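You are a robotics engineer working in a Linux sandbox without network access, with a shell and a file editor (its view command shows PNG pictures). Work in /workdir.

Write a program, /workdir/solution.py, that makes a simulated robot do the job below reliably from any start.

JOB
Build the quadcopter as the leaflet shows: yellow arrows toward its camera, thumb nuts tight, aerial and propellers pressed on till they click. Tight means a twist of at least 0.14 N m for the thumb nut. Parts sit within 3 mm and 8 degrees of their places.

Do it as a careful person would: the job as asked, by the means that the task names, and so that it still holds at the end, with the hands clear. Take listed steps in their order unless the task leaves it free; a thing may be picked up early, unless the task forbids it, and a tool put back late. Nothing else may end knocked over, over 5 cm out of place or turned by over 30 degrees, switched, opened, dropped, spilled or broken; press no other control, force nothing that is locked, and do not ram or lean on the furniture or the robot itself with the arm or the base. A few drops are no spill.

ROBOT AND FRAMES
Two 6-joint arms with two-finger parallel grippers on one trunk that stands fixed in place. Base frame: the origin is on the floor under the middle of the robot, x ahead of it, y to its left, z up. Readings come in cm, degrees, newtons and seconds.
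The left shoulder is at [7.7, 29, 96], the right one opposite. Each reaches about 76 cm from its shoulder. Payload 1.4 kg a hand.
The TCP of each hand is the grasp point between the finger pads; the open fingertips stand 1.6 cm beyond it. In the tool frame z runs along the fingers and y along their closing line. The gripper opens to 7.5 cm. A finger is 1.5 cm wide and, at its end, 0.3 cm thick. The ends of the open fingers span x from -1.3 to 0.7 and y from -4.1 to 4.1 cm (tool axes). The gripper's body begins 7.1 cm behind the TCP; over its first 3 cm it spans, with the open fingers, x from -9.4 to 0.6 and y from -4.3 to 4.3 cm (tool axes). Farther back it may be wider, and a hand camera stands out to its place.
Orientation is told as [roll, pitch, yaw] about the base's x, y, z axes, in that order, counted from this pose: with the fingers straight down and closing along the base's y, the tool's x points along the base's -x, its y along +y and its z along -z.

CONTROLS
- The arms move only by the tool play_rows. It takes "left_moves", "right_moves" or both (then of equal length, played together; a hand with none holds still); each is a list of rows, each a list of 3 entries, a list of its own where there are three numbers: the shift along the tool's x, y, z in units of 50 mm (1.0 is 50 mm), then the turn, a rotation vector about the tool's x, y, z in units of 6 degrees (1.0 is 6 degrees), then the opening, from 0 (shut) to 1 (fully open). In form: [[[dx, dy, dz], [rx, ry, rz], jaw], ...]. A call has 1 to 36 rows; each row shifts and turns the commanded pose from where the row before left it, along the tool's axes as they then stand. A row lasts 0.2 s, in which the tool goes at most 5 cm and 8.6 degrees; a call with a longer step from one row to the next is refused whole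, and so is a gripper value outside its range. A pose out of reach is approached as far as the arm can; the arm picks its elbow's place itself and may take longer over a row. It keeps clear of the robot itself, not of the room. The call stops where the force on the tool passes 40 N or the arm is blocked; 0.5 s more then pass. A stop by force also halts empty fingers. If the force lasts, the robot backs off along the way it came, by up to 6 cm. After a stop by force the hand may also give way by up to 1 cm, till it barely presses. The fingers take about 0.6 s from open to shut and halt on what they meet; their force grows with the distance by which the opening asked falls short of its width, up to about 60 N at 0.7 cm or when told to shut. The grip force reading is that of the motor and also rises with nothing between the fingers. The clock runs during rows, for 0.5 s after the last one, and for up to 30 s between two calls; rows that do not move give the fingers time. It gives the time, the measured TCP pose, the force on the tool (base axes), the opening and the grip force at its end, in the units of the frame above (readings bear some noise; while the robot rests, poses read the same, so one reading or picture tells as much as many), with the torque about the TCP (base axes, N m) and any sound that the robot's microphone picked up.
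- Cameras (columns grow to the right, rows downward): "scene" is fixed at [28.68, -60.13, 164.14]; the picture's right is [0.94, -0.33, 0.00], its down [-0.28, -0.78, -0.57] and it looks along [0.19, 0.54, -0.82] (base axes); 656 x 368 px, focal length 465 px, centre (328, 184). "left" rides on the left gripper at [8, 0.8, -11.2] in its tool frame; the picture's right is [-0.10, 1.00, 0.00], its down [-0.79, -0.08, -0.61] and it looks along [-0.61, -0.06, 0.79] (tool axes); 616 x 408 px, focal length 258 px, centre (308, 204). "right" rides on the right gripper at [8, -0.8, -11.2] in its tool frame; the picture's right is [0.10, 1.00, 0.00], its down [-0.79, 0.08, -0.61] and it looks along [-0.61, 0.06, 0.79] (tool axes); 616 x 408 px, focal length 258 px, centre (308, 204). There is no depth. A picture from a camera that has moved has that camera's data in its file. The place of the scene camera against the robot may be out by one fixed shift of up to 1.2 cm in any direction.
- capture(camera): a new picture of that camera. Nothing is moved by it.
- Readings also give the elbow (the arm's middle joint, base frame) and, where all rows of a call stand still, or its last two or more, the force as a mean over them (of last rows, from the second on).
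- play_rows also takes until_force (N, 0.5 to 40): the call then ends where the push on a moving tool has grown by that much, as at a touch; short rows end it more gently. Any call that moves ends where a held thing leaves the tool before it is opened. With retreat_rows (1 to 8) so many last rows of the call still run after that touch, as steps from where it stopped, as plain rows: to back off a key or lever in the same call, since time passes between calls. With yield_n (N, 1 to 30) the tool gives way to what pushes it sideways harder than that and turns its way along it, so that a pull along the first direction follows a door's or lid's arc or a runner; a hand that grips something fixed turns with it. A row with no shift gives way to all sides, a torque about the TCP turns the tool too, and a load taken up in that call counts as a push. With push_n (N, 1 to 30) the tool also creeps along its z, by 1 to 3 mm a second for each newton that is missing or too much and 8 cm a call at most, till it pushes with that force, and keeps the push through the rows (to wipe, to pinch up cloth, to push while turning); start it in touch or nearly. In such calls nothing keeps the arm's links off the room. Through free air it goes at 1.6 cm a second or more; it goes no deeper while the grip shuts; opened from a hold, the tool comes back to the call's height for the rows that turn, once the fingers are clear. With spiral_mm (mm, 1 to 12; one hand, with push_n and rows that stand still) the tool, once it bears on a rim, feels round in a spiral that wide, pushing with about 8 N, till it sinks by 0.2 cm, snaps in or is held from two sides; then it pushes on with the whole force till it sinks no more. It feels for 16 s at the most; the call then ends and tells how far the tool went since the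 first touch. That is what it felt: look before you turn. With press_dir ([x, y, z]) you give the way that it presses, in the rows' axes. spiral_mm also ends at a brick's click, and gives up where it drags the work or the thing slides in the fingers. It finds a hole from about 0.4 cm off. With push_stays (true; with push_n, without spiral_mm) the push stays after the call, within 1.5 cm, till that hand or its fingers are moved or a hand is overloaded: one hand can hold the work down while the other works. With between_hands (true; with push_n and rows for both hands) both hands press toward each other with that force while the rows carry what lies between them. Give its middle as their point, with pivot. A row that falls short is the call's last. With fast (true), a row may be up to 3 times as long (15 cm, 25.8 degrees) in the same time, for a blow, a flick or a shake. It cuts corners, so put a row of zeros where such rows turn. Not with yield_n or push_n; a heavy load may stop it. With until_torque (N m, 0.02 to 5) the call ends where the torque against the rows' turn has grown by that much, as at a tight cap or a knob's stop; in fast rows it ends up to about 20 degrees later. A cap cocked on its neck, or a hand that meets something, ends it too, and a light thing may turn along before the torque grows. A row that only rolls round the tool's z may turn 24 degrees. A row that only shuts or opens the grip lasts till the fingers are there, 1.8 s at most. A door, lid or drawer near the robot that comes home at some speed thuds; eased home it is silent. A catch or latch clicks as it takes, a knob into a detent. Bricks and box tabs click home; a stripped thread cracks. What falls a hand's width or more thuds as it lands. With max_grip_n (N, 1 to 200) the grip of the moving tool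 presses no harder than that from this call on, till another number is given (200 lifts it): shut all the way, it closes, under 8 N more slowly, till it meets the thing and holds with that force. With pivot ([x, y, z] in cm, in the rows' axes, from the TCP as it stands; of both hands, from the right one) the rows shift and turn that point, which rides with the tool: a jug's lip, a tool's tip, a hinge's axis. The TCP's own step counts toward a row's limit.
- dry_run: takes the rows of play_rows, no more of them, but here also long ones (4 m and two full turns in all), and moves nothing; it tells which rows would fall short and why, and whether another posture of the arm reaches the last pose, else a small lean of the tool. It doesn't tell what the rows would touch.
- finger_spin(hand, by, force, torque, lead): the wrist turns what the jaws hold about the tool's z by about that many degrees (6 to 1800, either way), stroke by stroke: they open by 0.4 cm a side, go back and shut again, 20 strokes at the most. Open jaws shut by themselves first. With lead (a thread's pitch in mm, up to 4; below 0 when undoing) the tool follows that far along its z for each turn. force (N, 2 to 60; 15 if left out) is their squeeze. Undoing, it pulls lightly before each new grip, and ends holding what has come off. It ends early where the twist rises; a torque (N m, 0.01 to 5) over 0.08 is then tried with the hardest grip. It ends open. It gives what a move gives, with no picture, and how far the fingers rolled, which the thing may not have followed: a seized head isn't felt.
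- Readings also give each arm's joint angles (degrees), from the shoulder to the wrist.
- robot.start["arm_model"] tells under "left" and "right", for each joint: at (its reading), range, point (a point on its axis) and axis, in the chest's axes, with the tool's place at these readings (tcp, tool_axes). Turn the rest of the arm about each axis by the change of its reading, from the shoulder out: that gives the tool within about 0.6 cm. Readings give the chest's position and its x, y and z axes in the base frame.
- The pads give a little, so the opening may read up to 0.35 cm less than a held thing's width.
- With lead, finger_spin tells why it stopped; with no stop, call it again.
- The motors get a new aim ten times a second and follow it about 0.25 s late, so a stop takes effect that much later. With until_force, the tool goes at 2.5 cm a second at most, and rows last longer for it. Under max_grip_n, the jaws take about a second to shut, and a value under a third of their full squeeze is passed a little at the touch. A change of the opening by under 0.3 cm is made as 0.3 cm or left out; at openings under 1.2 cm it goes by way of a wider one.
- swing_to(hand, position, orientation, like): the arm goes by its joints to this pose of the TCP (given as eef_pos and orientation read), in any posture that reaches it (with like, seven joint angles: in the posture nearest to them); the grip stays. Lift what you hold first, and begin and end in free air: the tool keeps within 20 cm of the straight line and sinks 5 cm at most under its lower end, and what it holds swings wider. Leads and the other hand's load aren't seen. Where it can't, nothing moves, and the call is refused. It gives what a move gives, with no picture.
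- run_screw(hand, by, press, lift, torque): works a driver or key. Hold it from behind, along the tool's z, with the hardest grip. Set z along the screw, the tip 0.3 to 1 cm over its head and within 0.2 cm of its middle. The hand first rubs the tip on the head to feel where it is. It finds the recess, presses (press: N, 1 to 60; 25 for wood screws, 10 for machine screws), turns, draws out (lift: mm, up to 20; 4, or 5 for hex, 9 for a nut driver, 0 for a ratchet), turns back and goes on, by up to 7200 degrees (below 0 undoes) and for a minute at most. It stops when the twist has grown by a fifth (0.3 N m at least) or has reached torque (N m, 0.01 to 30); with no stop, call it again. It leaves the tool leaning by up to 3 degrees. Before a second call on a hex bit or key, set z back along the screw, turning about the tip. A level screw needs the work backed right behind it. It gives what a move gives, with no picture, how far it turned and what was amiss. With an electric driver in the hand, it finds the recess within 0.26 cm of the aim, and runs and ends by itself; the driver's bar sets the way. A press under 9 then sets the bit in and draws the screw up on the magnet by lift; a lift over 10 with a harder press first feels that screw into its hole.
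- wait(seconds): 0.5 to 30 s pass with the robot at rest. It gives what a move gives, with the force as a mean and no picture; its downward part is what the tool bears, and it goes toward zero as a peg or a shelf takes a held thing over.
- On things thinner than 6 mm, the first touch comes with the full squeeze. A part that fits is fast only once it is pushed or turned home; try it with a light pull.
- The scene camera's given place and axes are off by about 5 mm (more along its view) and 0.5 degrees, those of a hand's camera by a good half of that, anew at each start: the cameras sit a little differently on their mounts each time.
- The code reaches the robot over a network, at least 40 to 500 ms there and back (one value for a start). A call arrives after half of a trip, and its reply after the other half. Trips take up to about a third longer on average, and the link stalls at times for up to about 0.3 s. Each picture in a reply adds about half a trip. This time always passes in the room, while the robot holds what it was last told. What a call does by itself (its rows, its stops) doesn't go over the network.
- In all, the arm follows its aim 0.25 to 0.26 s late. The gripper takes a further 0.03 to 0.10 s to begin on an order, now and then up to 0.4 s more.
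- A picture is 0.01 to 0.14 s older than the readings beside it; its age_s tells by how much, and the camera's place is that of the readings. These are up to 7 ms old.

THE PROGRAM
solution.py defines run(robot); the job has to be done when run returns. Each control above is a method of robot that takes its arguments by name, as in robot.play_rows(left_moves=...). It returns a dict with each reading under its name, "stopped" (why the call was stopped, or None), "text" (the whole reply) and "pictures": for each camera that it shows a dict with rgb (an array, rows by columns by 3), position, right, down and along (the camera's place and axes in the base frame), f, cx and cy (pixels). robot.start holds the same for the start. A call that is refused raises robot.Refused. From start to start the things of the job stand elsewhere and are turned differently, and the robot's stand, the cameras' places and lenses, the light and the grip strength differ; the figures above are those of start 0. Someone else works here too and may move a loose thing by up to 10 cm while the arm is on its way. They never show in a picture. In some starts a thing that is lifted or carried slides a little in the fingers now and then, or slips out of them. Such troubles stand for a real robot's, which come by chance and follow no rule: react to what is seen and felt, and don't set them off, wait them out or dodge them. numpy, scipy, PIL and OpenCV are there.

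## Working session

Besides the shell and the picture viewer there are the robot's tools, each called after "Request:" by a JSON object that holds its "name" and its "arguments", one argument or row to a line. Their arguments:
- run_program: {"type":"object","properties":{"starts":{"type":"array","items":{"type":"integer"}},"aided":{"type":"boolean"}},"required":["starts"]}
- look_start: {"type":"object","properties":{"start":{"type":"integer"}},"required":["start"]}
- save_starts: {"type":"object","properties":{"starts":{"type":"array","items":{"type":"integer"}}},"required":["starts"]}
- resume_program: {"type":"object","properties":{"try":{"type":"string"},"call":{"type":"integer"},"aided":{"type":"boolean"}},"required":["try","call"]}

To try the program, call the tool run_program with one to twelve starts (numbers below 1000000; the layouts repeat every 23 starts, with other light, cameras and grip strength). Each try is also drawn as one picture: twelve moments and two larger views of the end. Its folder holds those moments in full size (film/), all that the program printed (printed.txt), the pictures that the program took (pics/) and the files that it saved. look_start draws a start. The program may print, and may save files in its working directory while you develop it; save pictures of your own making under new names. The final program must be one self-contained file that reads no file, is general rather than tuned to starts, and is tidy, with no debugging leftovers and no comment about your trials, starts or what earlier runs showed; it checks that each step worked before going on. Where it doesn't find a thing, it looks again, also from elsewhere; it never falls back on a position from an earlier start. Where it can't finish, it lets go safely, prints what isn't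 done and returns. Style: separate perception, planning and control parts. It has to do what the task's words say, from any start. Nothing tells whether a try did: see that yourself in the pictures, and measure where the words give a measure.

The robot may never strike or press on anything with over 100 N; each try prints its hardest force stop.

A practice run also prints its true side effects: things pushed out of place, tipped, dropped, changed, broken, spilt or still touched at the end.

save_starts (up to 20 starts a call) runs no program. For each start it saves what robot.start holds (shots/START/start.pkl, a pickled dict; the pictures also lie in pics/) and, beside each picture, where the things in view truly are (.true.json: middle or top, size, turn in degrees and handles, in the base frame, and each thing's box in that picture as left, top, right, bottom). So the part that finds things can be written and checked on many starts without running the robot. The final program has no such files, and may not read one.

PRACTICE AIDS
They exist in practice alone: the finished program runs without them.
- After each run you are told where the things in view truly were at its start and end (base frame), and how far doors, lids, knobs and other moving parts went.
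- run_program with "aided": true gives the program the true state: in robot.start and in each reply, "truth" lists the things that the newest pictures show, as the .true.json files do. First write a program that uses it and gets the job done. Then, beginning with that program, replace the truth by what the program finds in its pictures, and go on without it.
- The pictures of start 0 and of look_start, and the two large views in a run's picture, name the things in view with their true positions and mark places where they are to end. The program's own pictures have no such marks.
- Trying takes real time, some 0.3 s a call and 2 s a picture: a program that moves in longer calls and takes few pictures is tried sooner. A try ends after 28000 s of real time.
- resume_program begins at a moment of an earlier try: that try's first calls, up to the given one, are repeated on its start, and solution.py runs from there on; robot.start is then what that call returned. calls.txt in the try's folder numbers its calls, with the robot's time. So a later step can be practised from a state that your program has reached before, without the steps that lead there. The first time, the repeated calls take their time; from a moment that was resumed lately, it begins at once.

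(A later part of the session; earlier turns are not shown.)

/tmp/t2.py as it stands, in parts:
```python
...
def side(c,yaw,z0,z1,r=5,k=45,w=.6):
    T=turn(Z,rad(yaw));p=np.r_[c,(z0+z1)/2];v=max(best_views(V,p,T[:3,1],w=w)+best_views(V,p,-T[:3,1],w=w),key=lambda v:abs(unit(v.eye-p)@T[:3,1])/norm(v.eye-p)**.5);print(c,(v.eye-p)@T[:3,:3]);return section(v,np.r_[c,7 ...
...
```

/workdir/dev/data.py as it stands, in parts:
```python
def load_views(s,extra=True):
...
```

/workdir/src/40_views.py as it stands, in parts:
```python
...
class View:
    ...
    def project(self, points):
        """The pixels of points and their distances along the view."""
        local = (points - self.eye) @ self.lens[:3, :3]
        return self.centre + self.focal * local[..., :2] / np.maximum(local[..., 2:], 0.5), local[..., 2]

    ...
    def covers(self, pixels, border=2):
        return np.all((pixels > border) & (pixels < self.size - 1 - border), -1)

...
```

```bash
cd /workdir; cat src/10_geometry.py src/30_kinematics.py
```

```text
"""Builds the quadcopter of the leaflet with two arms and their hand cameras.

Lengths are in cm and angles in radians unless a name says otherwise. A pose is a 4 x 4 matrix in
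the robot's base frame.
"""
import itertools
import math

import cv2
import numpy as np
from scipy.spatial import ConvexHull
from scipy.spatial.transform import Rotation

# ======================================================================================== geometry

X, Y, Z = np.eye(3)
rad = np.radians
norm = np.linalg.norm


def unit(v):
    return v / np.maximum(norm(v, axis=-1, keepdims=True), 1e-9)


def wrap(angle):
    return (angle + np.pi) % (2 * np.pi) - np.pi


def skew(v):
    s = np.zeros(np.shape(v)[:-1] + (3, 3))
    s[..., 0, 1], s[..., 0, 2], s[..., 1, 2] = -v[..., 2], v[..., 1], -v[..., 0]
    return s - np.swapaxes(s, -1, -2)


def pose(rotation=np.eye(3), position=(0, 0, 0)):
    rotation, position = np.asarray(rotation, float), np.asarray(position, float)
    t = np.zeros(np.broadcast_shapes(rotation.shape[:-2], position.shape[:-1]) + (4, 4))
    t[..., :3, :3], t[..., :3, 3], t[..., 3, 3] = rotation, position, 1
    return t


def shift(x=0.0, y=0.0, z=0.0):
    return pose(position=np.stack(np.broadcast_arrays(x, y, z), -1))


def turn(axis, angle, about=(0, 0, 0)):
    """The pose that turns about the unit vector axis through the point about."""
    k, a = skew(np.asarray(axis, float)), np.asarray(angle, float)[..., None, None]
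    r = np.eye(3) + np.sin(a) * k + (1 - np.cos(a)) * (k @ k)
    about = np.asarray(about, float)
    return pose(r, about - (r @ about[..., None])[..., 0])


def inverse(t):
    r = np.swapaxes(t[..., :3, :3], -1, -2)
    return pose(r, -(r @ t[..., :3, 3:])[..., 0])


def apply(t, points):
    points = np.asarray(points, float)
    if points.ndim == 1:
        return t[..., :3, :3] @ points + t[..., :3, 3]
    return points @ np.swapaxes(t[..., :3, :3], -1, -2) + t[..., None, :3, 3]


def rotvec(r):
    return Rotation.from_matrix(r[..., :3, :3]).as_rotvec()


def nudge(step):
    """The pose of a shift step[:3] and a rotation vector step[3:]."""
    return pose(Rotation.from_rotvec(step[3:]).as_matrix(), step[:3])


def offset(a, b):
    """The step for which a @ nudge(step) is b."""
    d = inverse(a) @ b
    return np.r_[d[:3, 3], rotvec(d)]


def adjoint(t):
    """Maps a small step in the axes of pose t to the same motion in the base frame."""
    r = t[:3, :3]
    return np.block([[r, skew(t[:3, 3]) @ r], [np.zeros((3, 3)), r]])


def moved(t, by):
    return pose(position=by) @ t


def heading(v):
    return np.arctan2(v[..., 1], v[..., 0])


def angle_between(a, b):
    return np.arccos(np.clip(np.sum(unit(a) * unit(b), -1), -1, 1))


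def blend(a, b, count):
    """Poses at equal steps after a, up to b."""
    share = np.arange(1, count + 1)[:, None] / count
    spin = Rotation.from_rotvec(share * rotvec(a[:3, :3].T @ b[:3, :3])).as_matrix()
    return pose(a[:3, :3] @ spin, a[:3, 3] + share * (b[:3, 3] - a[:3, 3]))


class Solid:
    """A convex solid of one material; top names another material for its upper face."""

    def __init__(self, corners, material, top=None):
        self.corners, self.material, self.top = np.asarray(corners, float), material, top

    def placed(self, t):
        return Solid(apply(t, self.corners), self.material, self.top)


def box(xs, ys, zs, material, top=None):
    return Solid(list(itertools.product(xs, ys, zs)), material, top)


def lathe(profile, material, top=None, at=(0, 0), sides=20):
    """A round solid about an upright axis, from (radius, height) pairs."""
    a = np.arange(sides) * 2 * np.pi / sides
    grow = 2 / (1 + math.cos(math.pi / sides))
    rings = [np.c_[at[0] + r * grow * np.cos(a), at[1] + r * grow * np.sin(a), np.full(sides, z)]
             for r, z in profile]
    return Solid(np.vstack(rings), material, top)


def rod(radius, zs, material, top=None, at=(0, 0), sides=20):
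    return lathe([(radius, z) for z in zs], material, top, at, sides)


def prism(outline, zs, material):
    return Solid([(x, y, z) for x, y in outline for z in zs], material)


class Shape:
    """A rigid union of convex solids, with points along its edges and on its faces."""
    SPACING = 0.22

    def __init__(self, solids):
        planes, materials, self.starts, edges, skin = [], [], [], [], []
        for solid in solids:
            first = len(planes)
            self.starts.append(first)
            hull = ConvexHull(solid.corners)
            same = np.abs(hull.equations[:, None] - hull.equations).max(-1) < 1e-4
            kept, face = np.unique(same.argmax(1), return_inverse=True)
            planes += list(hull.equations[kept])
            materials += [solid.top if solid.top and plane[2] > 0.95 else solid.material
                          for plane in hull.equations[kept]]
            edges += self._edge_points(hull, face + first)
            skin += self._face_points(hull, face + first)
        planes, edges, skin = np.array(planes), np.vstack(edges), np.vstack(skin)
        self.normals, self.levels, self.materials = planes[:, :3], -planes[:, 3], np.array(materials)
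        self.corners = np.vstack([solid.corners for solid in solids])
        self.low, self.high = self.corners.min(0), self.corners.max(0)
        self.middle = (self.low + self.high) / 2
        self.radius = norm(self.corners - self.middle, axis=1).max()
        edges = edges[self.depth(edges[:, :3]) < 0.02]
        self.edge_points, self.edge_tangents = edges[:, :3], edges[:, 3:6]
        self.edge_faces, self.edge_lengths = edges[:, 6:8].astype(int), edges[:, 8]
        faces = skin[:, 3].astype(int)
        bare = self.depth(skin[:, :3] + 0.02 * self.normals[faces]) < 0
        self.skin_points, self.skin_faces = skin[bare, :3], faces[bare]
        cloud = np.vstack([self.corners, self.edge_points, self.skin_points])
        self.cloud = cloud[np.unique(np.round(cloud / 0.3), axis=0, return_index=True)[1]]

    def _edge_points(self, hull, face):
        out = []
        for i, (corners, neighbours) in enumerate(zip(hull.simplices, hull.neighbors)):
            for k, j in enumerate(neighbours):
                if face[i] < face[j]:
                    a, b = hull.points[np.delete(corners, k)]
                    length = norm(b - a)
                    n = max(1, round(length / self.SPACING))
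                    along = a + (np.arange(n)[:, None] + 0.5) / n * (b - a)
                    out.append(np.c_[along, np.tile([*(b - a) / length, face[i], face[j], length / n], (n, 1))])
        return out

    def _face_points(self, hull, face):
        a, b, c = np.swapaxes(hull.points[hull.simplices], 0, 1)
        area = np.cumsum(norm(np.cross(b - a, c - a), axis=1) / 2)
        k = np.arange(max(4, int(area[-1] / 0.08))) + 0.5
        i = np.searchsorted(area, k / len(k) * area[-1])
        s, t = np.sqrt(k * 0.7548777 % 1)[:, None], (k * 0.5698403 % 1)[:, None]
        return [np.c_[a[i] * (1 - s) + s * (b[i] * (1 - t) + c[i] * t), face[i]]]

    def depth(self, points):
        """How far points lie inside the shape; outside, at most their distance, negated."""
        outside = np.maximum.reduceat(points @ self.normals.T - self.levels, self.starts, axis=-1)
        return -outside.min(-1)

    def cast(self, origin, directions):
        """The range and the face at which rays from origin meet the shape (inf, -1 if they miss)."""
        ranges, faces = np.full(len(directions), np.inf), np.full(len(directions), -1)
        origins = np.broadcast_to(origin, directions.shape)
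        ends = (np.stack([self.low, self.high])[:, None] - origins) / (directions + 1e-12)
        near = np.flatnonzero(ends.min(0).max(1) <= ends.max(0).min(1))
        if len(near):
            rate = directions[near].astype(np.float32) @ self.normals.T.astype(np.float32) + 1e-12
            room = self.levels - (origin if np.ndim(origin) == 1 else origin[near]) @ self.normals.T
            reach = room.astype(np.float32) / rate
            entries = np.where(rate < 0, reach, -np.inf)
            enter = np.maximum.reduceat(entries, self.starts, axis=1)
            leave = np.minimum.reduceat(np.where(rate > 0, reach, np.inf), self.starts, axis=1)
            first = np.where((enter <= leave) & (enter > 0), enter, np.inf).min(1)
            ranges[near] = first
            faces[near] = np.where(np.isfinite(first), (entries == first[:, None]).argmax(1), -1)
        return ranges, faces


# ====================================================================================== kinematics

SIDES = ("left", "right")
FINGERS_DOWN = np.diag([-1.0, 1.0, -1.0])
MOVING_JOINTS = [0, 1, 3, 4, 5, 6]


def read_pose(reply, side):
    spin = Rotation.from_euler("xyz", reply[side + "_orientation"], degrees=True).as_matrix()
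    return pose(spin @ FINGERS_DOWN, reply[side + "_eef_pos"])


def read_joints(reply, side):
    return rad(reply[side + "_joint angles"])[MOVING_JOINTS]


def lens_pose(picture):
    axes = np.array([picture["right"], picture["down"], picture["along"]]).T
    return pose(Rotation.from_matrix(axes).as_matrix(), picture["position"])


class Chain:
    """One arm's joints, and the calibration that leads from its readings to where it truly is.

    The calibration holds six joint offsets, the give of four joints under the hand's weight, and the
    step from the camera's stated place on the hand to its true one.
    """
    STRETCHED = rad([0, 90, 0, 0, 90, 0])
    USUAL = np.r_[np.zeros(6), rad([0.008, 0.0, 0.035, 0.06]), np.zeros(6)]
    SPREAD = np.r_[rad([1, 1.5, 1.5, 2.5, 2, 2]), rad([0.01, 0.01, 0.03, 0.04]), [0.25] * 3, rad([0.3] * 3)]

    def __init__(self, start, side):
        model = start["arm_model"][side]
        chest = pose(np.array(start["chest axes"]).T, start["chest position"])
        self.side, self.sign = side, 1 if side == "left" else -1
        self.rest = rad(model["at"])[MOVING_JOINTS]
        self.limits = rad(model["range"])[MOVING_JOINTS]
        self.points = apply(chest, np.array(model["point"])[MOVING_JOINTS])
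        self.axes = unit(np.array(model["axis"])[MOVING_JOINTS] @ chest[:3, :3].T)
        self.tool = chest @ pose(Rotation.from_matrix(np.array(model["tool_axes"]).T).as_matrix(), model["tcp"])
        self.mount = inverse(read_pose(start, side)) @ lens_pose(start["pictures"][side])
        self.calibration = self.USUAL.copy()
        tool, points, _ = self.forward(self.STRETCHED)
        self.foot = np.r_[points[0, :2], points[1, 2]]
        upper, fore = points[2] - points[1], points[3] - points[2]
        wrist = np.array([points[4, 0], points[5, 1], points[5, 2]])
        self.lengths = points[1, 0] - points[0, 0], norm(upper), norm(fore), wrist[0] - points[3, 0]
        self.crook = math.atan2(fore[2], fore[0])
        self.wrist = apply(inverse(tool), wrist)

    def forward(self, joints):
        """The tool's pose, and a point on and the direction of each joint's axis."""
        t, points, axes = np.eye(4), [], []
        for i in range(6):
            t = t @ turn(self.axes[i], joints[..., i] - self.rest[i], self.points[i])
            points.append(apply(t, self.points[i]))
            axes.append(t[..., :3, :3] @ self.axes[i])
        return t @ self.tool, np.stack(points, -2), np.stack(axes, -2)

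    def _solve(self, tool):
        """Joint angles for tool poses, and how much longer the arm could stretch there."""
        step, upper, fore, hand = self.lengths
        wrist = apply(tool, self.wrist) - self.foot
        swing = heading(wrist)
        r = turn(Z, -swing)[..., :3, :3] @ tool[..., :3, :3]
        pitch = np.arctan2(-r[..., 2, 2], r[..., 0, 2])
        side = np.arcsin(np.clip(r[..., 1, 2], -1, 1))
        roll = np.arctan2(-r[..., 1, 0], r[..., 1, 1])
        out = np.hypot(wrist[..., 0], wrist[..., 1]) - step - hand * np.cos(pitch)
        up = wrist[..., 2] + hand * np.sin(pitch)
        span = np.hypot(out, up)
        bend = np.arccos(np.clip((span ** 2 - upper ** 2 - fore ** 2) / (2 * upper * fore), -1, 1))
        shoulder = np.arctan2(out, up) - np.arctan2(fore * np.sin(bend), upper + fore * np.cos(bend))
        elbow = bend + self.crook
        joints = np.stack([-self.sign * swing, shoulder, elbow, wrap(pitch + np.pi / 2 - shoulder - elbow),
                           np.pi / 2 + self.sign * side, self.sign * roll], -1)
        return joints, upper + fore - span

    def _loads(self, joints):
        """The lever of the hand's weight about the four joints that give under it."""
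        tool, points, axes = self.forward(joints)
        lever = apply(tool, [-3, 0, -9])[..., None, :] - points
        return np.sum(axes * np.cross(lever, -Z), -1)[..., 1:5]

    def slack(self, joints):
        """True joint angles less the read ones."""
        error = np.zeros(np.shape(joints)) + self.calibration[:6]
        error[..., 1:5] += self.calibration[6:10] * self._loads(joints)
        return error

    def joints_for(self, tool):
        """The joint readings at which the tool truly has these poses, and the room left to the
        nearest limit, in cm at the tool (below 0: out of reach)."""
        true, spare = self._solve(tool)
        joints = true - self.slack(true)
        to_limit = np.minimum(joints - self.limits[:, 0], self.limits[:, 1] - joints).min(-1)
        to_straight = joints[..., 2] - self.crook - rad(12)
        return joints, np.minimum(np.minimum(spare - 0.25, 10 * to_straight), 20 * to_limit)

    def true_tool(self, joints):
        return self.forward(joints + self.slack(joints))[0]

    def corrected(self, read, joints):
        """The true pose of the tool when it reads so."""
        return self.true_tool(joints) @ inverse(self.forward(joints)[0]) @ read

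    def true_mount(self):
        return self.mount @ nudge(self.calibration[10:])

    def sensitivity(self, joints):
        """The motion of the tool in the base frame for each of the first ten calibration values."""
        _, points, axes = self.forward(joints + self.slack(joints))
        motion = np.hstack([np.cross(points, axes), axes]).T
        return np.hstack([motion, motion[:, 1:5] * self._loads(joints)])
```

```bash
cd /workdir; cat src/40_views.py dev/env.py dev/data.py build.sh dev/mont.py
```

```text
# ============================================================================ perception: pictures

class View:
    """A picture from a hand's camera, with the readings of the moment it was taken."""

    def __init__(self, chain, picture, reply):
        self.chain, self.side = chain, chain.side
        self.rgb = picture["rgb"]
        self.focal, self.centre = picture["f"], np.array([picture["cx"], picture["cy"]]) - 0.5
        self.size = np.array(self.rgb.shape[1::-1])
        self.joints, self.width = read_joints(reply, self.side), reply[self.side + "_width"]
        self.read = lens_pose(picture) @ inverse(chain.mount)
        self.fix = np.eye(4)
        self.refresh()

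    def refresh(self):
        """Takes up the calibration and this picture's own fix, a small step in the tool's axes."""
        self.tool = self.chain.corrected(self.read, self.joints) @ self.fix
        self.lens = self.tool @ self.chain.true_mount()
        self.eye = self.lens[:3, 3]

    def project(self, points):
        """The pixels of points and their distances along the view."""
        local = (points - self.eye) @ self.lens[:3, :3]
        return self.centre + self.focal * local[..., :2] / np.maximum(local[..., 2:], 0.5), local[..., 2]

    def rays(self, pixels):
        flat = (np.asarray(pixels, float) - self.centre) / self.focal
        return unit(np.concatenate([flat, np.ones_like(flat[..., :1])], -1) @ self.lens[:3, :3].T)

    def on_level(self, pixels, height):
        rays = self.rays(pixels)
        return self.eye + rays * ((height - self.eye[2]) / np.minimum(rays[..., 2], -1e-3))[..., None]

    def covers(self, pixels, border=2):
        return np.all((pixels > border) & (pixels < self.size - 1 - border), -1)

    def pixel_rates(self, points):
        """The change of the pixels of points with their motion (n x 2 x 3)."""
        local = (points - self.eye) @ self.lens[:3, :3]
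        depth = np.maximum(local[:, 2], 0.5)
        rates = np.zeros((len(points), 2, 3))
        rates[:, 0, 0] = rates[:, 1, 1] = 1
        rates[:, :, 2] = -local[:, :2] / depth[:, None]
        return rates @ self.lens[:3, :3].T * (self.focal / depth)[:, None, None]

    def sensitivity(self):
        """The motion of the lens in the base frame for each value of the arm's calibration."""
        return np.hstack([self.chain.sensitivity(self.joints), adjoint(self.lens)])


def match_features(views):
    """Follows small features from picture to picture: rows of (view, feature, column, row)."""
    finder, found = cv2.SIFT_create(1200, contrastThreshold=0.02), []
    for view in views:
        keys, marks = finder.detectAndCompute(cv2.cvtColor(view.rgb, cv2.COLOR_RGB2GRAY), view.clear_of_hand())
        found.append((np.array([key.pt for key in keys]) - 0.25, np.sqrt(marks / marks.sum(1, keepdims=True))))
    leader = {}

    def root(key):
        while leader.setdefault(key, key) != key:
            key = leader[key]
        return key

    for i, j in itertools.combinations(range(len(views)), 2):
        likeness = found[i][1] @ found[j][1].T
        best = likeness.argmax(1)
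        second, first = np.sqrt(np.maximum(2 - 2 * np.partition(likeness, -2, axis=1)[:, -2:], 0)).T
        a = np.flatnonzero((first < 0.75 * second) & (likeness.argmax(0)[best] == np.arange(len(best))))
        rays_a, rays_b = views[i].rays(found[i][0][a]), views[j].rays(found[j][0][best[a]])
        across = np.cross(unit(views[j].eye - views[i].eye), rays_a)
        a = a[np.abs(np.sum(across * rays_b, 1)) < 0.15]
        if len(a) < 12:
            continue
        flat = [(found[k][0][rows] - views[k].centre) / views[k].focal for k, rows in ((i, a), (j, best[a]))]
        essential, agree = cv2.findEssentialMat(*flat, np.eye(3), cv2.USAC_ACCURATE, 0.999, 1 / views[i].focal)
        if essential is not None and agree.sum() >= 12:
            for k in a[agree.ravel() > 0]:
                leader[root((i, k))] = root((j, best[k]))
    tracks = {}
    for key in list(leader):
        tracks.setdefault(root(key), []).append(key)
    tracks = [t for t in tracks.values() if len({i for i, _ in t}) == len(t)]
    return np.array([(i, n, *found[i][0][k]) for n, track in enumerate(tracks) for i, k in track])


def calibrate_on_features(views, chains):
    """Finds the arms' calibration that lets the rays to each matched feature meet."""
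    rows = match_features(views)
    which, track, pixels = rows[:, 0].astype(int), rows[:, 1].astype(int), rows[:, 2:]
    groups = [np.flatnonzero(which == i) for i in range(len(views))]
    count, size = track.max() + 1, len(Chain.USUAL)
    rays, eyes = np.zeros((2, len(rows), 3))
    for view, group in zip(views, groups):
        rays[group], eyes[group] = view.rays(pixels[group]), view.eye
    across = np.eye(3) - rays[:, :, None] * rays[:, None]
    normal, right = np.zeros((count, 3, 3)), np.zeros((count, 3))
    np.add.at(normal, track, across + 0.003 * np.eye(3))
    np.add.at(right, track, (across @ eyes[..., None])[..., 0] + 0.003 * (eyes + 50 * rays))
    points = np.linalg.solve(normal, right[..., None])[..., 0]
    stiffness = np.tile(Chain.SPREAD, 2) ** -2
    for tolerance in np.maximum(25 * 0.8 ** np.arange(24), 0.8):
        misses, depths = np.zeros((len(rows), 2)), np.zeros(len(rows))
        by_point, by_arm = np.zeros((len(rows), 2, 3)), np.zeros((len(rows), 2, 2 * size))
        for view, group in zip(views, groups):
            at = points[track[group]]
            misses[group], depths[group] = view.project(at)
            by_point[group] = rates = view.pixel_rates(at)
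            first = SIDES.index(view.side) * size
            by_arm[group, :, first:first + size] = np.concatenate([-rates, rates @ skew(at)], 2) @ view.sensitivity()
        misses -= pixels
        weights = ((depths > 5) / np.hypot(tolerance, norm(misses, axis=1)))[:, None, None]
        by_point, by_arm, misses = by_point * weights, by_arm * weights, misses[..., None] * weights
        own, shared = np.zeros((count, 3, 3)), np.zeros((count, 3, 2 * size + 1))
        np.add.at(own, track, np.swapaxes(by_point, 1, 2) @ by_point)
        np.add.at(shared, track, np.swapaxes(by_point, 1, 2) @ np.concatenate([by_arm, misses], 2))
        solved = np.linalg.solve(own * (1 + 1e-4 * np.eye(3)) + 1e-4 * np.eye(3), shared)
        flat = np.concatenate([by_arm, misses], 2).reshape(-1, 2 * size + 1)
        system = flat.T @ flat - shared.reshape(-1, 2 * size + 1).T @ solved.reshape(-1, 2 * size + 1)
        drift = np.concatenate([chains[side].calibration - Chain.USUAL for side in SIDES])
        step = -np.linalg.solve(system[:-1, :-1] + np.diag(stiffness), system[:-1, -1] + stiffness * drift)
        points -= solved[..., -1] + solved[..., :-1] @ step
        for side, part in zip(SIDES, step.reshape(2, -1)):
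            chains[side].calibration += part
        for view in views:
            view.refresh()
import glob,pickle,sys,os,time
os.environ['OPENBLAS_NUM_THREADS']='1'
for _f in sorted(glob.glob('/workdir/src/*.py')): exec(compile(open(_f).read(),_f,'exec'))
np.set_printoptions(linewidth=200,suppress=True,precision=2)
sys.path.insert(0,'/workdir/dev')
from mont import mont
def load_views(s,extra=True):
    st,out=pickle.load(open(f'/workdir/runs/005_start{s}/cal.pkl','rb'))
    ch={k:Chain(st,k) for k in SIDES};cal=pickle.load(open(f'/workdir/runs/005_start{s}/calib.pkl','rb'))
    for k in SIDES: ch[k].calibration=cal[k]
    V=[View(ch[o['side']],o['pic'],o['d']) for o in out]
    if s==0 and extra:
        last=None
        for d in pickle.load(open('/workdir/runs/004_start0/log.pkl','rb'))[2:]:
            if 'clock' in d: last=d
            else:
                for k,p in d['pictures'].items(): V.append(View(ch[k],p,last))
        for o in pickle.load(open('/workdir/runs/006_start0/x.pkl','rb'))[1]: V.append(View(ch[o['side']],o['pic'],o['d']))
    return st,ch,V
def section(view,o,a,b,ra,rb,k=50,gamma=0.7):
    """warp picture on the plane o+s*a+t*b"""
    s=np.arange(ra[0],ra[1],1/k);t=np.arange(rb[1],rb[0],-1/k)
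    P=np.asarray(o)+s[None,:,None]*a+t[:,None,None]*b;uv,_=view.project(P)
    im=cv2.remap(view.rgb[...,::-1].copy(),uv[...,0].astype(np.float32),uv[...,1].astype(np.float32),cv2.INTER_CUBIC)
    im=(255*(im/255.)**gamma).astype(np.uint8)
    for x in range(math.ceil(ra[0]),math.ceil(ra[1])):
        for y in range(math.ceil(rb[0]),math.ceil(rb[1])):
            cv2.drawMarker(im,(int((x-ra[0])*k),int((rb[1]-y)*k)),(255,0,255) if x and y else (0,255,0),cv2.MARKER_CROSS,5)
    return im
def best_views(V,p,d,n=1,w=1.0):
    sc=[]
    for i,v in enumerate(V):
        uv,z=v.project(np.asarray(p,float));r=v.eye-p
        ok=v.covers(uv,35) and z>0 and (uv[1]<125 or abs(uv[0]-308)>200 or (abs(uv[0]-308)>130 and uv[1]<170))
        sc.append(-1e9 if not ok else -np.log(z)-w*2*angle_between(r,d))
    return [V[i] for i in np.argsort(sc)[::-1][:n]]
#!/bin/bash
# usage: build.sh [extra files]  -> solution.py
cd /workdir; cat src/*.py "$@" > solution.py
import sys,cv2,numpy as np,glob,os
def mont(files,cols=3,scale=1.0,out='/tmp/m.png',crop=None):
    ims=[]
    for f in files:
        im=cv2.imread(f) if isinstance(f,str) else f
        if crop: im=im[crop[1]:crop[3],crop[0]:crop[2]]
        im=cv2.resize(im,None,fx=scale,fy=scale,interpolation=cv2.INTER_CUBIC if scale>1 else cv2.INTER_AREA)
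        if isinstance(f,str): cv2.putText(im,os.path.basename(f)[:-4],(3,14),0,0.5,(0,255,255),1)
        ims.append(im)
    h=max(i.shape[0] for i in ims);w=max(i.shape[1] for i in ims)
    ims=[np.pad(i,((0,h-i.shape[0]),(0,w-i.shape[1]),(0,0))) for i in ims]
    while len(ims)%cols: ims.append(np.zeros_like(ims[0]))
    cv2.imwrite(out,np.vstack([np.hstack(ims[i:i+cols]) for i in range(0,len(ims),cols)]))
if __name__=='__main__':
    a=sys.argv[1:];cols=int(a[0]);sc=float(a[1]);crop=None
    if ',' in a[2]: crop=[int(x) for x in a[2].split(',')];a=a[1:]
    mont(a[2:],cols,sc,crop=crop)
```

View /workdir/start0/pics/000_scene.png

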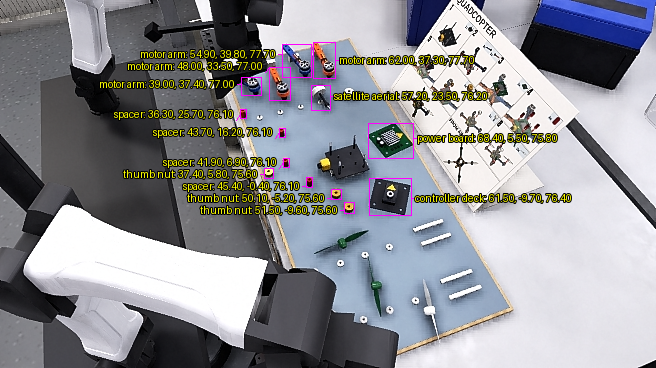

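```bash
cd /workdir; cat dev/x1.py dev/xlib.py; ls runs/005_start0 runs/005_start0/pics | head -80; cat shots/0/pics/000_scene.true.json | head -c 2500
```

```text
import time
def run(robot):
    out=[];T0=time.time()
    L=Arm(robot,'left');R=Arm(robot,'right');KL=Kin(robot.start,'left');KR=Kin(robot.start,'right')
    steps=[]
    def st(A,p,o,tag,**kw):
        d=A.move(p,o,show=False,**kw);steps.append(dict(tag=tag,p=np.array(p,float),R=A.cR,d={k:v for k,v in d.items() if k!='truth'}));return d
    def path(A,poses,tag,**kw):
        rows=[]
        for p,o in poses:
            rows+=A.rows(np.array(p,float),o,A.jaw);A.cp=np.array(p,float);A.cR=o
        d=robot.play_rows(**{A.side+'_moves':rows},**kw);A.upd(d);steps.append(dict(tag=tag,p=A.cp,R=A.cR,d=d))
    def cap(A,tag):
        c=A.cap();out.append(dict(side=A.side,tag=tag,d=A.d,both=(L.d,R.d),pic=c['pictures'][A.side]))
    def look(A,K,cam,target,u=0,v=-110):
        best=None
        for roll in range(-180,180,10):
            cam=np.array(cam,float);a=np.array(target)-cam;a/=np.linalg.norm(a)
            pic=robot.start['pictures'][A.side];R0=rpy2R(robot.start[A.side+'_orientation']);off=R0.T@(pic['position']-robot.start[A.side+'_eef_pos'])
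            t=R0.T@ray(pic,308+u,204+v)
            Rt=Rot.from_rotvec(a*roll,degrees=True).as_matrix()@Rot.align_vectors([a],[t])[0].as_matrix()
            p=cam-Rt@off;q,e=K.ik(p,Rt,margin=0.1,it=25)
            if e<0.05 and p[2]>84 and (best is None or abs(q[5])+abs(q[4]-1.57)<best[0]): best=(abs(q[5])+abs(q[4]-1.57),p,Rt)
        if best is None: print('nolook',cam);return False
        A.move(best[1],best[2],show=False);return True
    key=round(robot.start['left_eef_pos'][1],1)
    if key in(12.4,42.9):
        L.move([45,15,92],aim('left',[45,15,92],20),show=False)
        p0=np.array([56,3,88.]);o=aim('left',p0,34);st(L,p0,o,'a');q0,_=KL.ik(p0,o)
        for j in ((0,1,2) if key==12.4 else (3,4,5,1)):
            for k in list(range(1,9))+list(range(7,-9,-1))+list(range(-7,1)):
                q=q0.copy();q[j]+=np.radians(k*0.15);p,Rq,_,_=KL.fk(q);st(L,p,Rq,f'j{j}')
    if key==13.2 or key==13.3:
        L.move([45,15,92],aim('left',[45,15,92],20),show=False);rng=np.random.default_rng(0)
        for n in range(10):
            p0=np.array([56,3,88.])+rng.uniform(-2,2,3);o=aim('left',p0,34);st(L,p0,o,'a');q0,_=KL.ik(p0,o)
            amp=np.radians([.5,1,1,1.2,.6,.6])
            path(L,[KL.fk(q0+amp*k)[:2] for k in(1,-.85,.7,-.55,.4,-.3,.2,0)],'dith')
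            for k in range(2):
                path(L,[(p0+[0,0,1.5],o),(p0+[0,0,1.5],o)]+[(p0+[0,0,1.5-.3*i],o) for i in range(1,6)],'desc')
    if key==13.0:
        p=np.array([40,6,90.]);R.move([36,-25,92],aim('right',[36,-25,92],0),show=False)
        for head,jaw in ((0,1),(0,0),(-45,0.3),(-90,0.3),(-90,1),(60,0.6)):
            L.move(p,aim('left',p,0,head=head),jaw=jaw,nmin=4,show=False);cap(L,f'self{jaw}')
            if look(R,KR,[38,-22,91],p+[0,0,3],0,-70): cap(R,f'g{head}_{jaw}')
            if jaw in(0.3,) and look(R,KR,[30,-20,100],p+[0,0,3],0,-70): cap(R,f'g{head}_{jaw}')
    if key==10.8 or key==10.9:
        p=np.array([55,13,79.]);o=aim('left',p,30)
        L.move(p+[-5,0,12],o,show=False);L.move(p,o,jaw=0,show=False);cap(L,'free')
        for z in np.arange(77.4,73.9,-.25): st(L,[55,13,z],o,'press')
        cap(L,'pressed')
        for z in (75,76,77,79): st(L,[55,13,z],o,'up')
        d=st(L,[55,13,76.8],o,'x')
        d=st(L,[55,13,76.8],o,'pushn',nmin=10,push_n=15);print(d['text']);cap(L,'pushn')
        L.cp=L.p.copy();L.cR=L.R.copy();st(L,L.p+[0,0,3],L.R,'up')
    if key==46.4:
        p=np.array([55,10,80.5]);o=aim('left',p,32)
        L.move([45,25,92],o,show=False);L.move(p+[0,0,8],o,jaw=0,show=False);cap(L,'pre');cap_=robot.capture(camera='scene')
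        p=np.array([48.5,6,79.5]);o=aim('left',p,20);L.move(p+[0,0,8],o,show=False);L.move(p,o);cap(L,'pre')
        d=L.move(p+[2,-8,0],o,step=0.5,until_force=20);print(d['text']);cap(L,'post');robot.capture(camera='scene')
        L.cp=L.p.copy();L.move(L.p+[-1,2,7],o);cap(L,'after')
    pickle.dump((robot.start,out,steps),open('x.pkl','wb'));print(time.time()-T0);print(' '*3000)
import numpy as np, pickle, math
from scipy.spatial.transform import Rotation as Rot
DOWN=np.diag([-1.,1.,-1.])
def rpy2R(o): return Rot.from_euler('xyz',o,degrees=True).as_matrix()@DOWN
def R2rpy(R): return Rot.from_matrix(R@DOWN).as_euler('xyz',degrees=True)
LOG=[]
class Arm:
    def __init__(s,robot,side):
        s.r=robot; s.side=side; s.upd(robot.start); s.cp=s.p.copy(); s.cR=s.R.copy(); s.jaw=1.0
    def upd(s,d):
        s.d=d; s.p=np.array(d[s.side+'_eef_pos'],float); s.R=rpy2R(d[s.side+'_orientation'])
        LOG.append(d)
    def rows(s,p,R,jaw,step=3.,turn=7.,nmin=1):
        rv=Rot.from_matrix(s.cR.T@R).as_rotvec(degrees=True)
        n=max(nmin,math.ceil(np.linalg.norm(p-s.cp)/step),math.ceil(np.linalg.norm(rv)/turn))
        out=[];Rc=s.cR
        for i in range(n):
            out.append([list(Rc.T@(p-s.cp)/n/5),list(rv/n/6),jaw])
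            Rc=Rc@Rot.from_rotvec(rv/n,degrees=True).as_matrix()
        return out
    def move(s,p,o,jaw=None,step=3.,turn=7.,nmin=1,show=True,**kw):
        p=np.array(p,float);R=rpy2R(o) if np.ndim(o)==1 else o
        if jaw is not None: s.jaw=jaw
        rows=s.rows(p,R,s.jaw,step,turn,nmin)
        for i in range(0,len(rows),36):
            d=s.r.play_rows(**{s.side+'_moves':rows[i:i+36]},**kw)
        s.upd(d); s.cp=p; s.cR=R
        if show: print(s.side,'t',d['clock'],'cmd',p.round(2),R2rpy(R).round(1),'err',(s.p-p).round(2),Rot.from_matrix(s.R@R.T).as_rotvec(degrees=True).round(1),'F',d[s.side+'_ft_force'],'w',d[s.side+'_width'],d['stopped'],list(d.get('pictures',{})))
        return d
    def cap(s,c=None):
        d=s.r.capture(camera=c or s.side); LOG.append(d); return d
def dump(): pickle.dump(LOG,open('log.pkl','wb'))
def ray(pic,u,v):
    d=np.array(pic['along'])+np.array(pic['right'])*(u-pic['cx'])/pic['f']+np.array(pic['down'])*(v-pic['cy'])/pic['f']
    return d/np.linalg.norm(d)
def onplane(pic,u,v,z):
    d=ray(pic,u,v);o=np.array(pic['position']);return o+d*(z-o[2])/d[2]
def proj(pic,P):
    D=np.asarray(P,float)-np.array(pic['position']);w=D@np.array(pic['along'])
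    return np.stack([pic['cx']+pic['f']*(D@np.array(pic['right']))/w,pic['cy']+pic['f']*(D@np.array(pic['down']))/w],-1)
def aim(side,p,tilt,spin=0.,head=None):
    if head is None: head=math.degrees(math.atan2(p[1]-(30 if side=='left' else -30),p[0]-6))
    return Rot.from_euler('ZYZ',[head,-tilt,spin],degrees=True).as_matrix()@DOWN
runs/005_start0:
cal.pkl
cal_ba.pkl
calib.pkl
calls.txt
film
film.png
pics
printed.txt
solution.py

runs/005_start0/pics:
000_left.json
000_left.png
000_right.json
000_right.png
000_scene.json
000_scene.png
006_left.json
006_left.png
009_left.json
009_left.png
013_left.json
013_left.png
016_left.json
016_left.png
020_left.json
020_left.png
024_left.json
024_left.png
027_left.json
027_left.png
031_left.json
031_left.png
035_left.json
035_left.png
038_left.json
038_left.png
042_left.json
042_left.png
046_left.json
046_left.png
049_left.json
049_left.png
053_left.json
053_left.png
057_left.json
057_left.png
060_left.json
060_left.png
064_left.json
064_left.png
067_left.json
067_left.png
071_left.json
071_left.png
074_left.json
074_left.png
078_left.json
078_left.png
082_left.json
082_left.png
085_left.json
085_left.png
089_left.json
089_left.png
093_left.json
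093_left.png
097_left.json
097_left.png
104_right.json
104_right.png
108_right.json
108_right.png
111_right.json
111_right.png
115_right.json
115_right.png
118_right.json
118_right.png
{"time_s": 0.0, "things": [{"name": "motor arm", "centre": [48.0, 33.5, 77.0], "size": [13.3, 3.2, 5.4], "yaw": -91.0, "tilt": 9, "foot_top_z": [73.3, 80.7], "box": [269, 67, 290, 100]}, {"name": "motor arm", "centre": [62.0, 37.3, 77.7], "size": [13.3, 3.2, 5.4], "yaw": -90.0, "tilt": 0, "foot_top_z": [75.0, 80.4], "box": [313, 42, 335, 78]}, {"name": "motor arm", "centre": [39.0, 37.4, 77.0], "size": [13.3, 3.2, 5.4], "yaw": -64.0, "tilt": 9, "foot_top_z": [73.3, 80.7], "box": [241, 77, 261, 95]}, {"name": "motor arm", "centre": [54.9, 39.8, 77.7], "size": [13.3, 3.2, 5.4], "yaw": -78.0, "tilt": 0, "foot_top_z": [75.0, 80.4], "box": [282, 44, 311, 77]}, {"name": "power board", "centre": [68.4, 5.5, 75.8], "size": [8.2, 8.2, 1.7], "yaw": 100.0, "tilt": 0, "foot_top_z": [75.0, 76.7], "box": [368, 123, 413, 158]}, {"name": "spacer", "centre": [36.3, 25.7, 76.1], "size": [1.3, 1.3, 2.2], "yaw": 101.0, "tilt": 0, "foot_top_z": [75.0, 77.2], "box": [240, 109, 246, 118]}, {"name": "spacer", "centre": [41.9, 6.9, 76.1], "size": [1.3, 1.3, 2.2], "yaw": 84.0, "tilt": 0, "foot_top_z": [75.0, 77.2], "box": [283, 158, 289, 167]}, {"name": "spacer", "centre": [43.7, 16.2, 76.1], "size": [1.3, 1.3, 2.2], "yaw": 64.0, "tilt": 0, "foot_top_z": [75.0, 77.2], "box": [279, 128, 285, 137]}, {"name": "spacer", "centre": [45.4, -0.4, 76.1], "size": [1.3, 1.3, 2.2], "yaw": -176.0, "tilt": 0, "foot_top_z": [75.0, 77.2], "box": [306, 177, 312, 187]}, {"name": "controller deck", "centre": [61.5, -9.7, 76.4], "size": [8.2, 8.2, 2.9], "yaw": 146.0, "tilt": 0, "foot_top_z": [75.0, 77.9], "box": [369, 178, 411, 215]},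 {"name": "thumb nut", "centre": [37.4, 5.8, 75.6], "size": [2.1, 2.1, 1.2], "yaw": 120.0, "tilt": 0, "foot_top_z": [75.0, 76.2], "box": [264, 168, 273, 178]}, {"name": "thumb nut", "centre": [50.1, -5.2, 75.6], "size": [2.1, 2.1, 1.2], "yaw": 96.0, "tilt": 0, "foot_top_z": [75.0, 76.2], "box": [331, 189, 341, 199]}, {"name": "thumb nut", "centre": [51.5, -9.6, 75.6], "size": [2.1, 2.1, 1.2], "yaw": -127.0, "tilt": 0, "foot_top_z": [75.0, 76.2], "box": [344, 202, 354, 213]}, {"name": "thumb nut", "centre": [43.9, -35.8, 75.6], "size": [2.1, 2.1, 1.2], "yaw": 36.0, "tilt": 0, "foot_top_z": [75.0, 76.2]}, {"name": "satellite aerial", "centre": [57.2, 23.5, 76.2], "size": [3.8, 3.8, 6.8], "yaw": 139.0, "tilt": 74, "foot_top_z": [73.2, 79.3], "box": [311, 85, 330, 110]}, {"name": "propeller", "centre": [37.7, -27.3, 75.8], "size": [12.7, 1.7, 2.1], "yaw": -61.0, "tilt": 93, "
```

```bash
cd /workdir; ls runs/004_start0/pics/*.png; python dev/mont.py 3 1 $(ls runs/004_start0/pics/*.png | grep -v 000_ | head -9)
```

```text
runs/004_start0/pics/000_left.png
runs/004_start0/pics/000_right.png
runs/004_start0/pics/000_scene.png
runs/004_start0/pics/002_left.png
runs/004_start0/pics/004_left.png
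runs/004_start0/pics/007_left.png
runs/004_start0/pics/009_left.png
runs/004_start0/pics/011_left.png
runs/004_start0/pics/014_left.png
runs/004_start0/pics/016_left.png
runs/004_start0/pics/018_left.png
runs/004_start0/pics/022_left.png
runs/004_start0/pics/024_left.png
runs/004_start0/pics/028_left.png
runs/004_start0/pics/030_left.png
runs/004_start0/pics/033_left.png
runs/004_start0/pics/037_right.png
runs/004_start0/pics/040_right.png
runs/004_start0/pics/042_right.png
runs/004_start0/pics/044_right.png
runs/004_start0/pics/047_right.png
runs/004_start0/pics/049_right.png
runs/004_start0/pics/052_right.png
```

View /tmp/m.png

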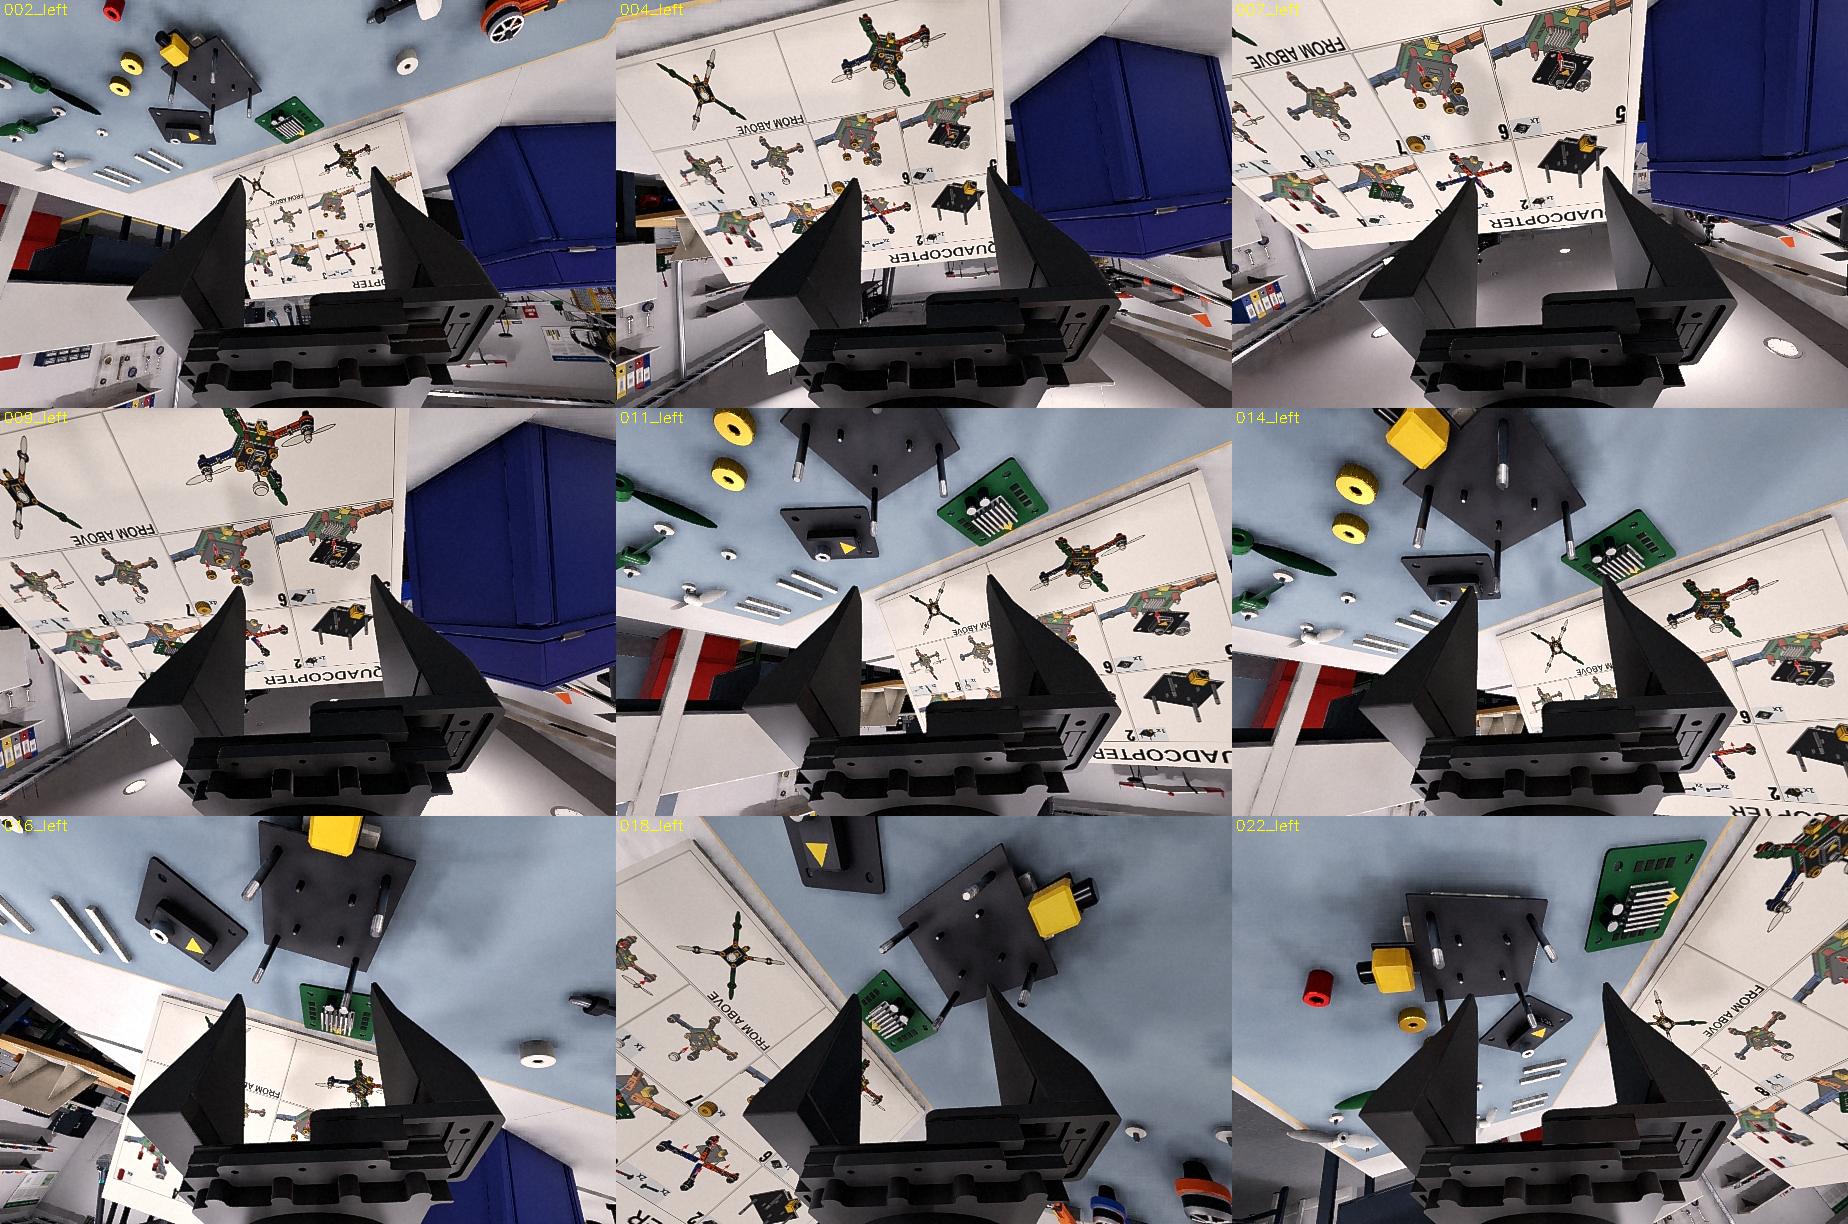

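```bash
cd /workdir; cat > /tmp/a.py <<'E'
exec(open('/workdir/dev/env.py').read());exec(open('/workdir/dev/data.py').read())
for s in (0,3,9):
    st,ch,V=load_views(s,False)
    g=np.stack(np.meshgrid(np.arange(38,70,1.),np.arange(-35,38,1.),[75.]),-1).reshape(-1,3)
    out=[]
    for v in V[::3]:
        uv,z=v.project(g);ok=v.covers(uv)&(z>1)&((uv[:,1]<150)|(abs(uv[:,0]-308)>200))
        if ok.sum()>50:
            c=v.rgb[uv[ok,1].astype(int),uv[ok,0].astype(int)];out.append(v.side[0]+str(np.median(c,0).astype(int)))
    print(s,' '.join(out))
E
python /tmp/a.py; python dev/mont.py 3 1 runs/005_start3/pics/{013,031,049,067}_left.png runs/005_start9/pics/{013,049}_left.png $(ls runs/005_start9/pics/*_right.png | sed -n '3p;8p;14p')
```

```text
0 l[146 152 166] l[157 167 181] l[145 155 171] l[147 156 170] l[147 158 173] l[148 158 174] l[140 149 164] l[143 153 168] l[138 148 163] r[180 195 216] r[146 159 178] r[175 190 211] r[182 199 223] r[173 187 208] r[184 200 223] r[167 182 201] r[176 191 214] r[161 173 192]
3 l[127 128 125] l[145 153 158] l[144 150 155] l[134 135 139] l[133 140 145] l[141 147 152] l[144 151 154] l[137 144 149] l[136 141 145] r[200 211 217] r[180 190 195] r[178 188 193] r[154 164 170] r[169 179 184] r[184 195 200] r[160 168 173] r[181 191 197] r[155 164 169]
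9 l[152 178 197] l[170 200 222] l[169 200 225] l[172 201 224] l[157 186 210] l[169 197 220] l[177 208 232] l[171 201 224] l[176 205 229] r[154 164 176] r[166 174 184] r[161 167 176] r[162 171 181] r[167 174 184] r[181 186 194] r[174 182 192] r[181 187 194][ WARN:0@0.014] global loadsave.cpp:275 findDecoder imread_('runs/005_start3/pics/031_left.png'): can't open/read file: check file path/integrity
Traceback (most recent call last):
  File "/workdir/dev/mont.py", line 17, in <module>
    mont(a[2:],cols,sc,crop=crop)
    ~~~~^^^^^^^^^^^^^^^^^^^^^^^^^
  File "/workdir/dev/mont.py", line 7, in mont
    im=cv2.resize(im,None,fx=scale,fy=scale,interpolation=cv2.INTER_CUBIC if scale>1 else cv2.INTER_AREA)
cv2.error: OpenCV(4.12.0) /io/opencv/modules/imgproc/src/resize.cpp:4208: error: (-215:Assertion failed) !ssize.empty() in function 'resize'
```

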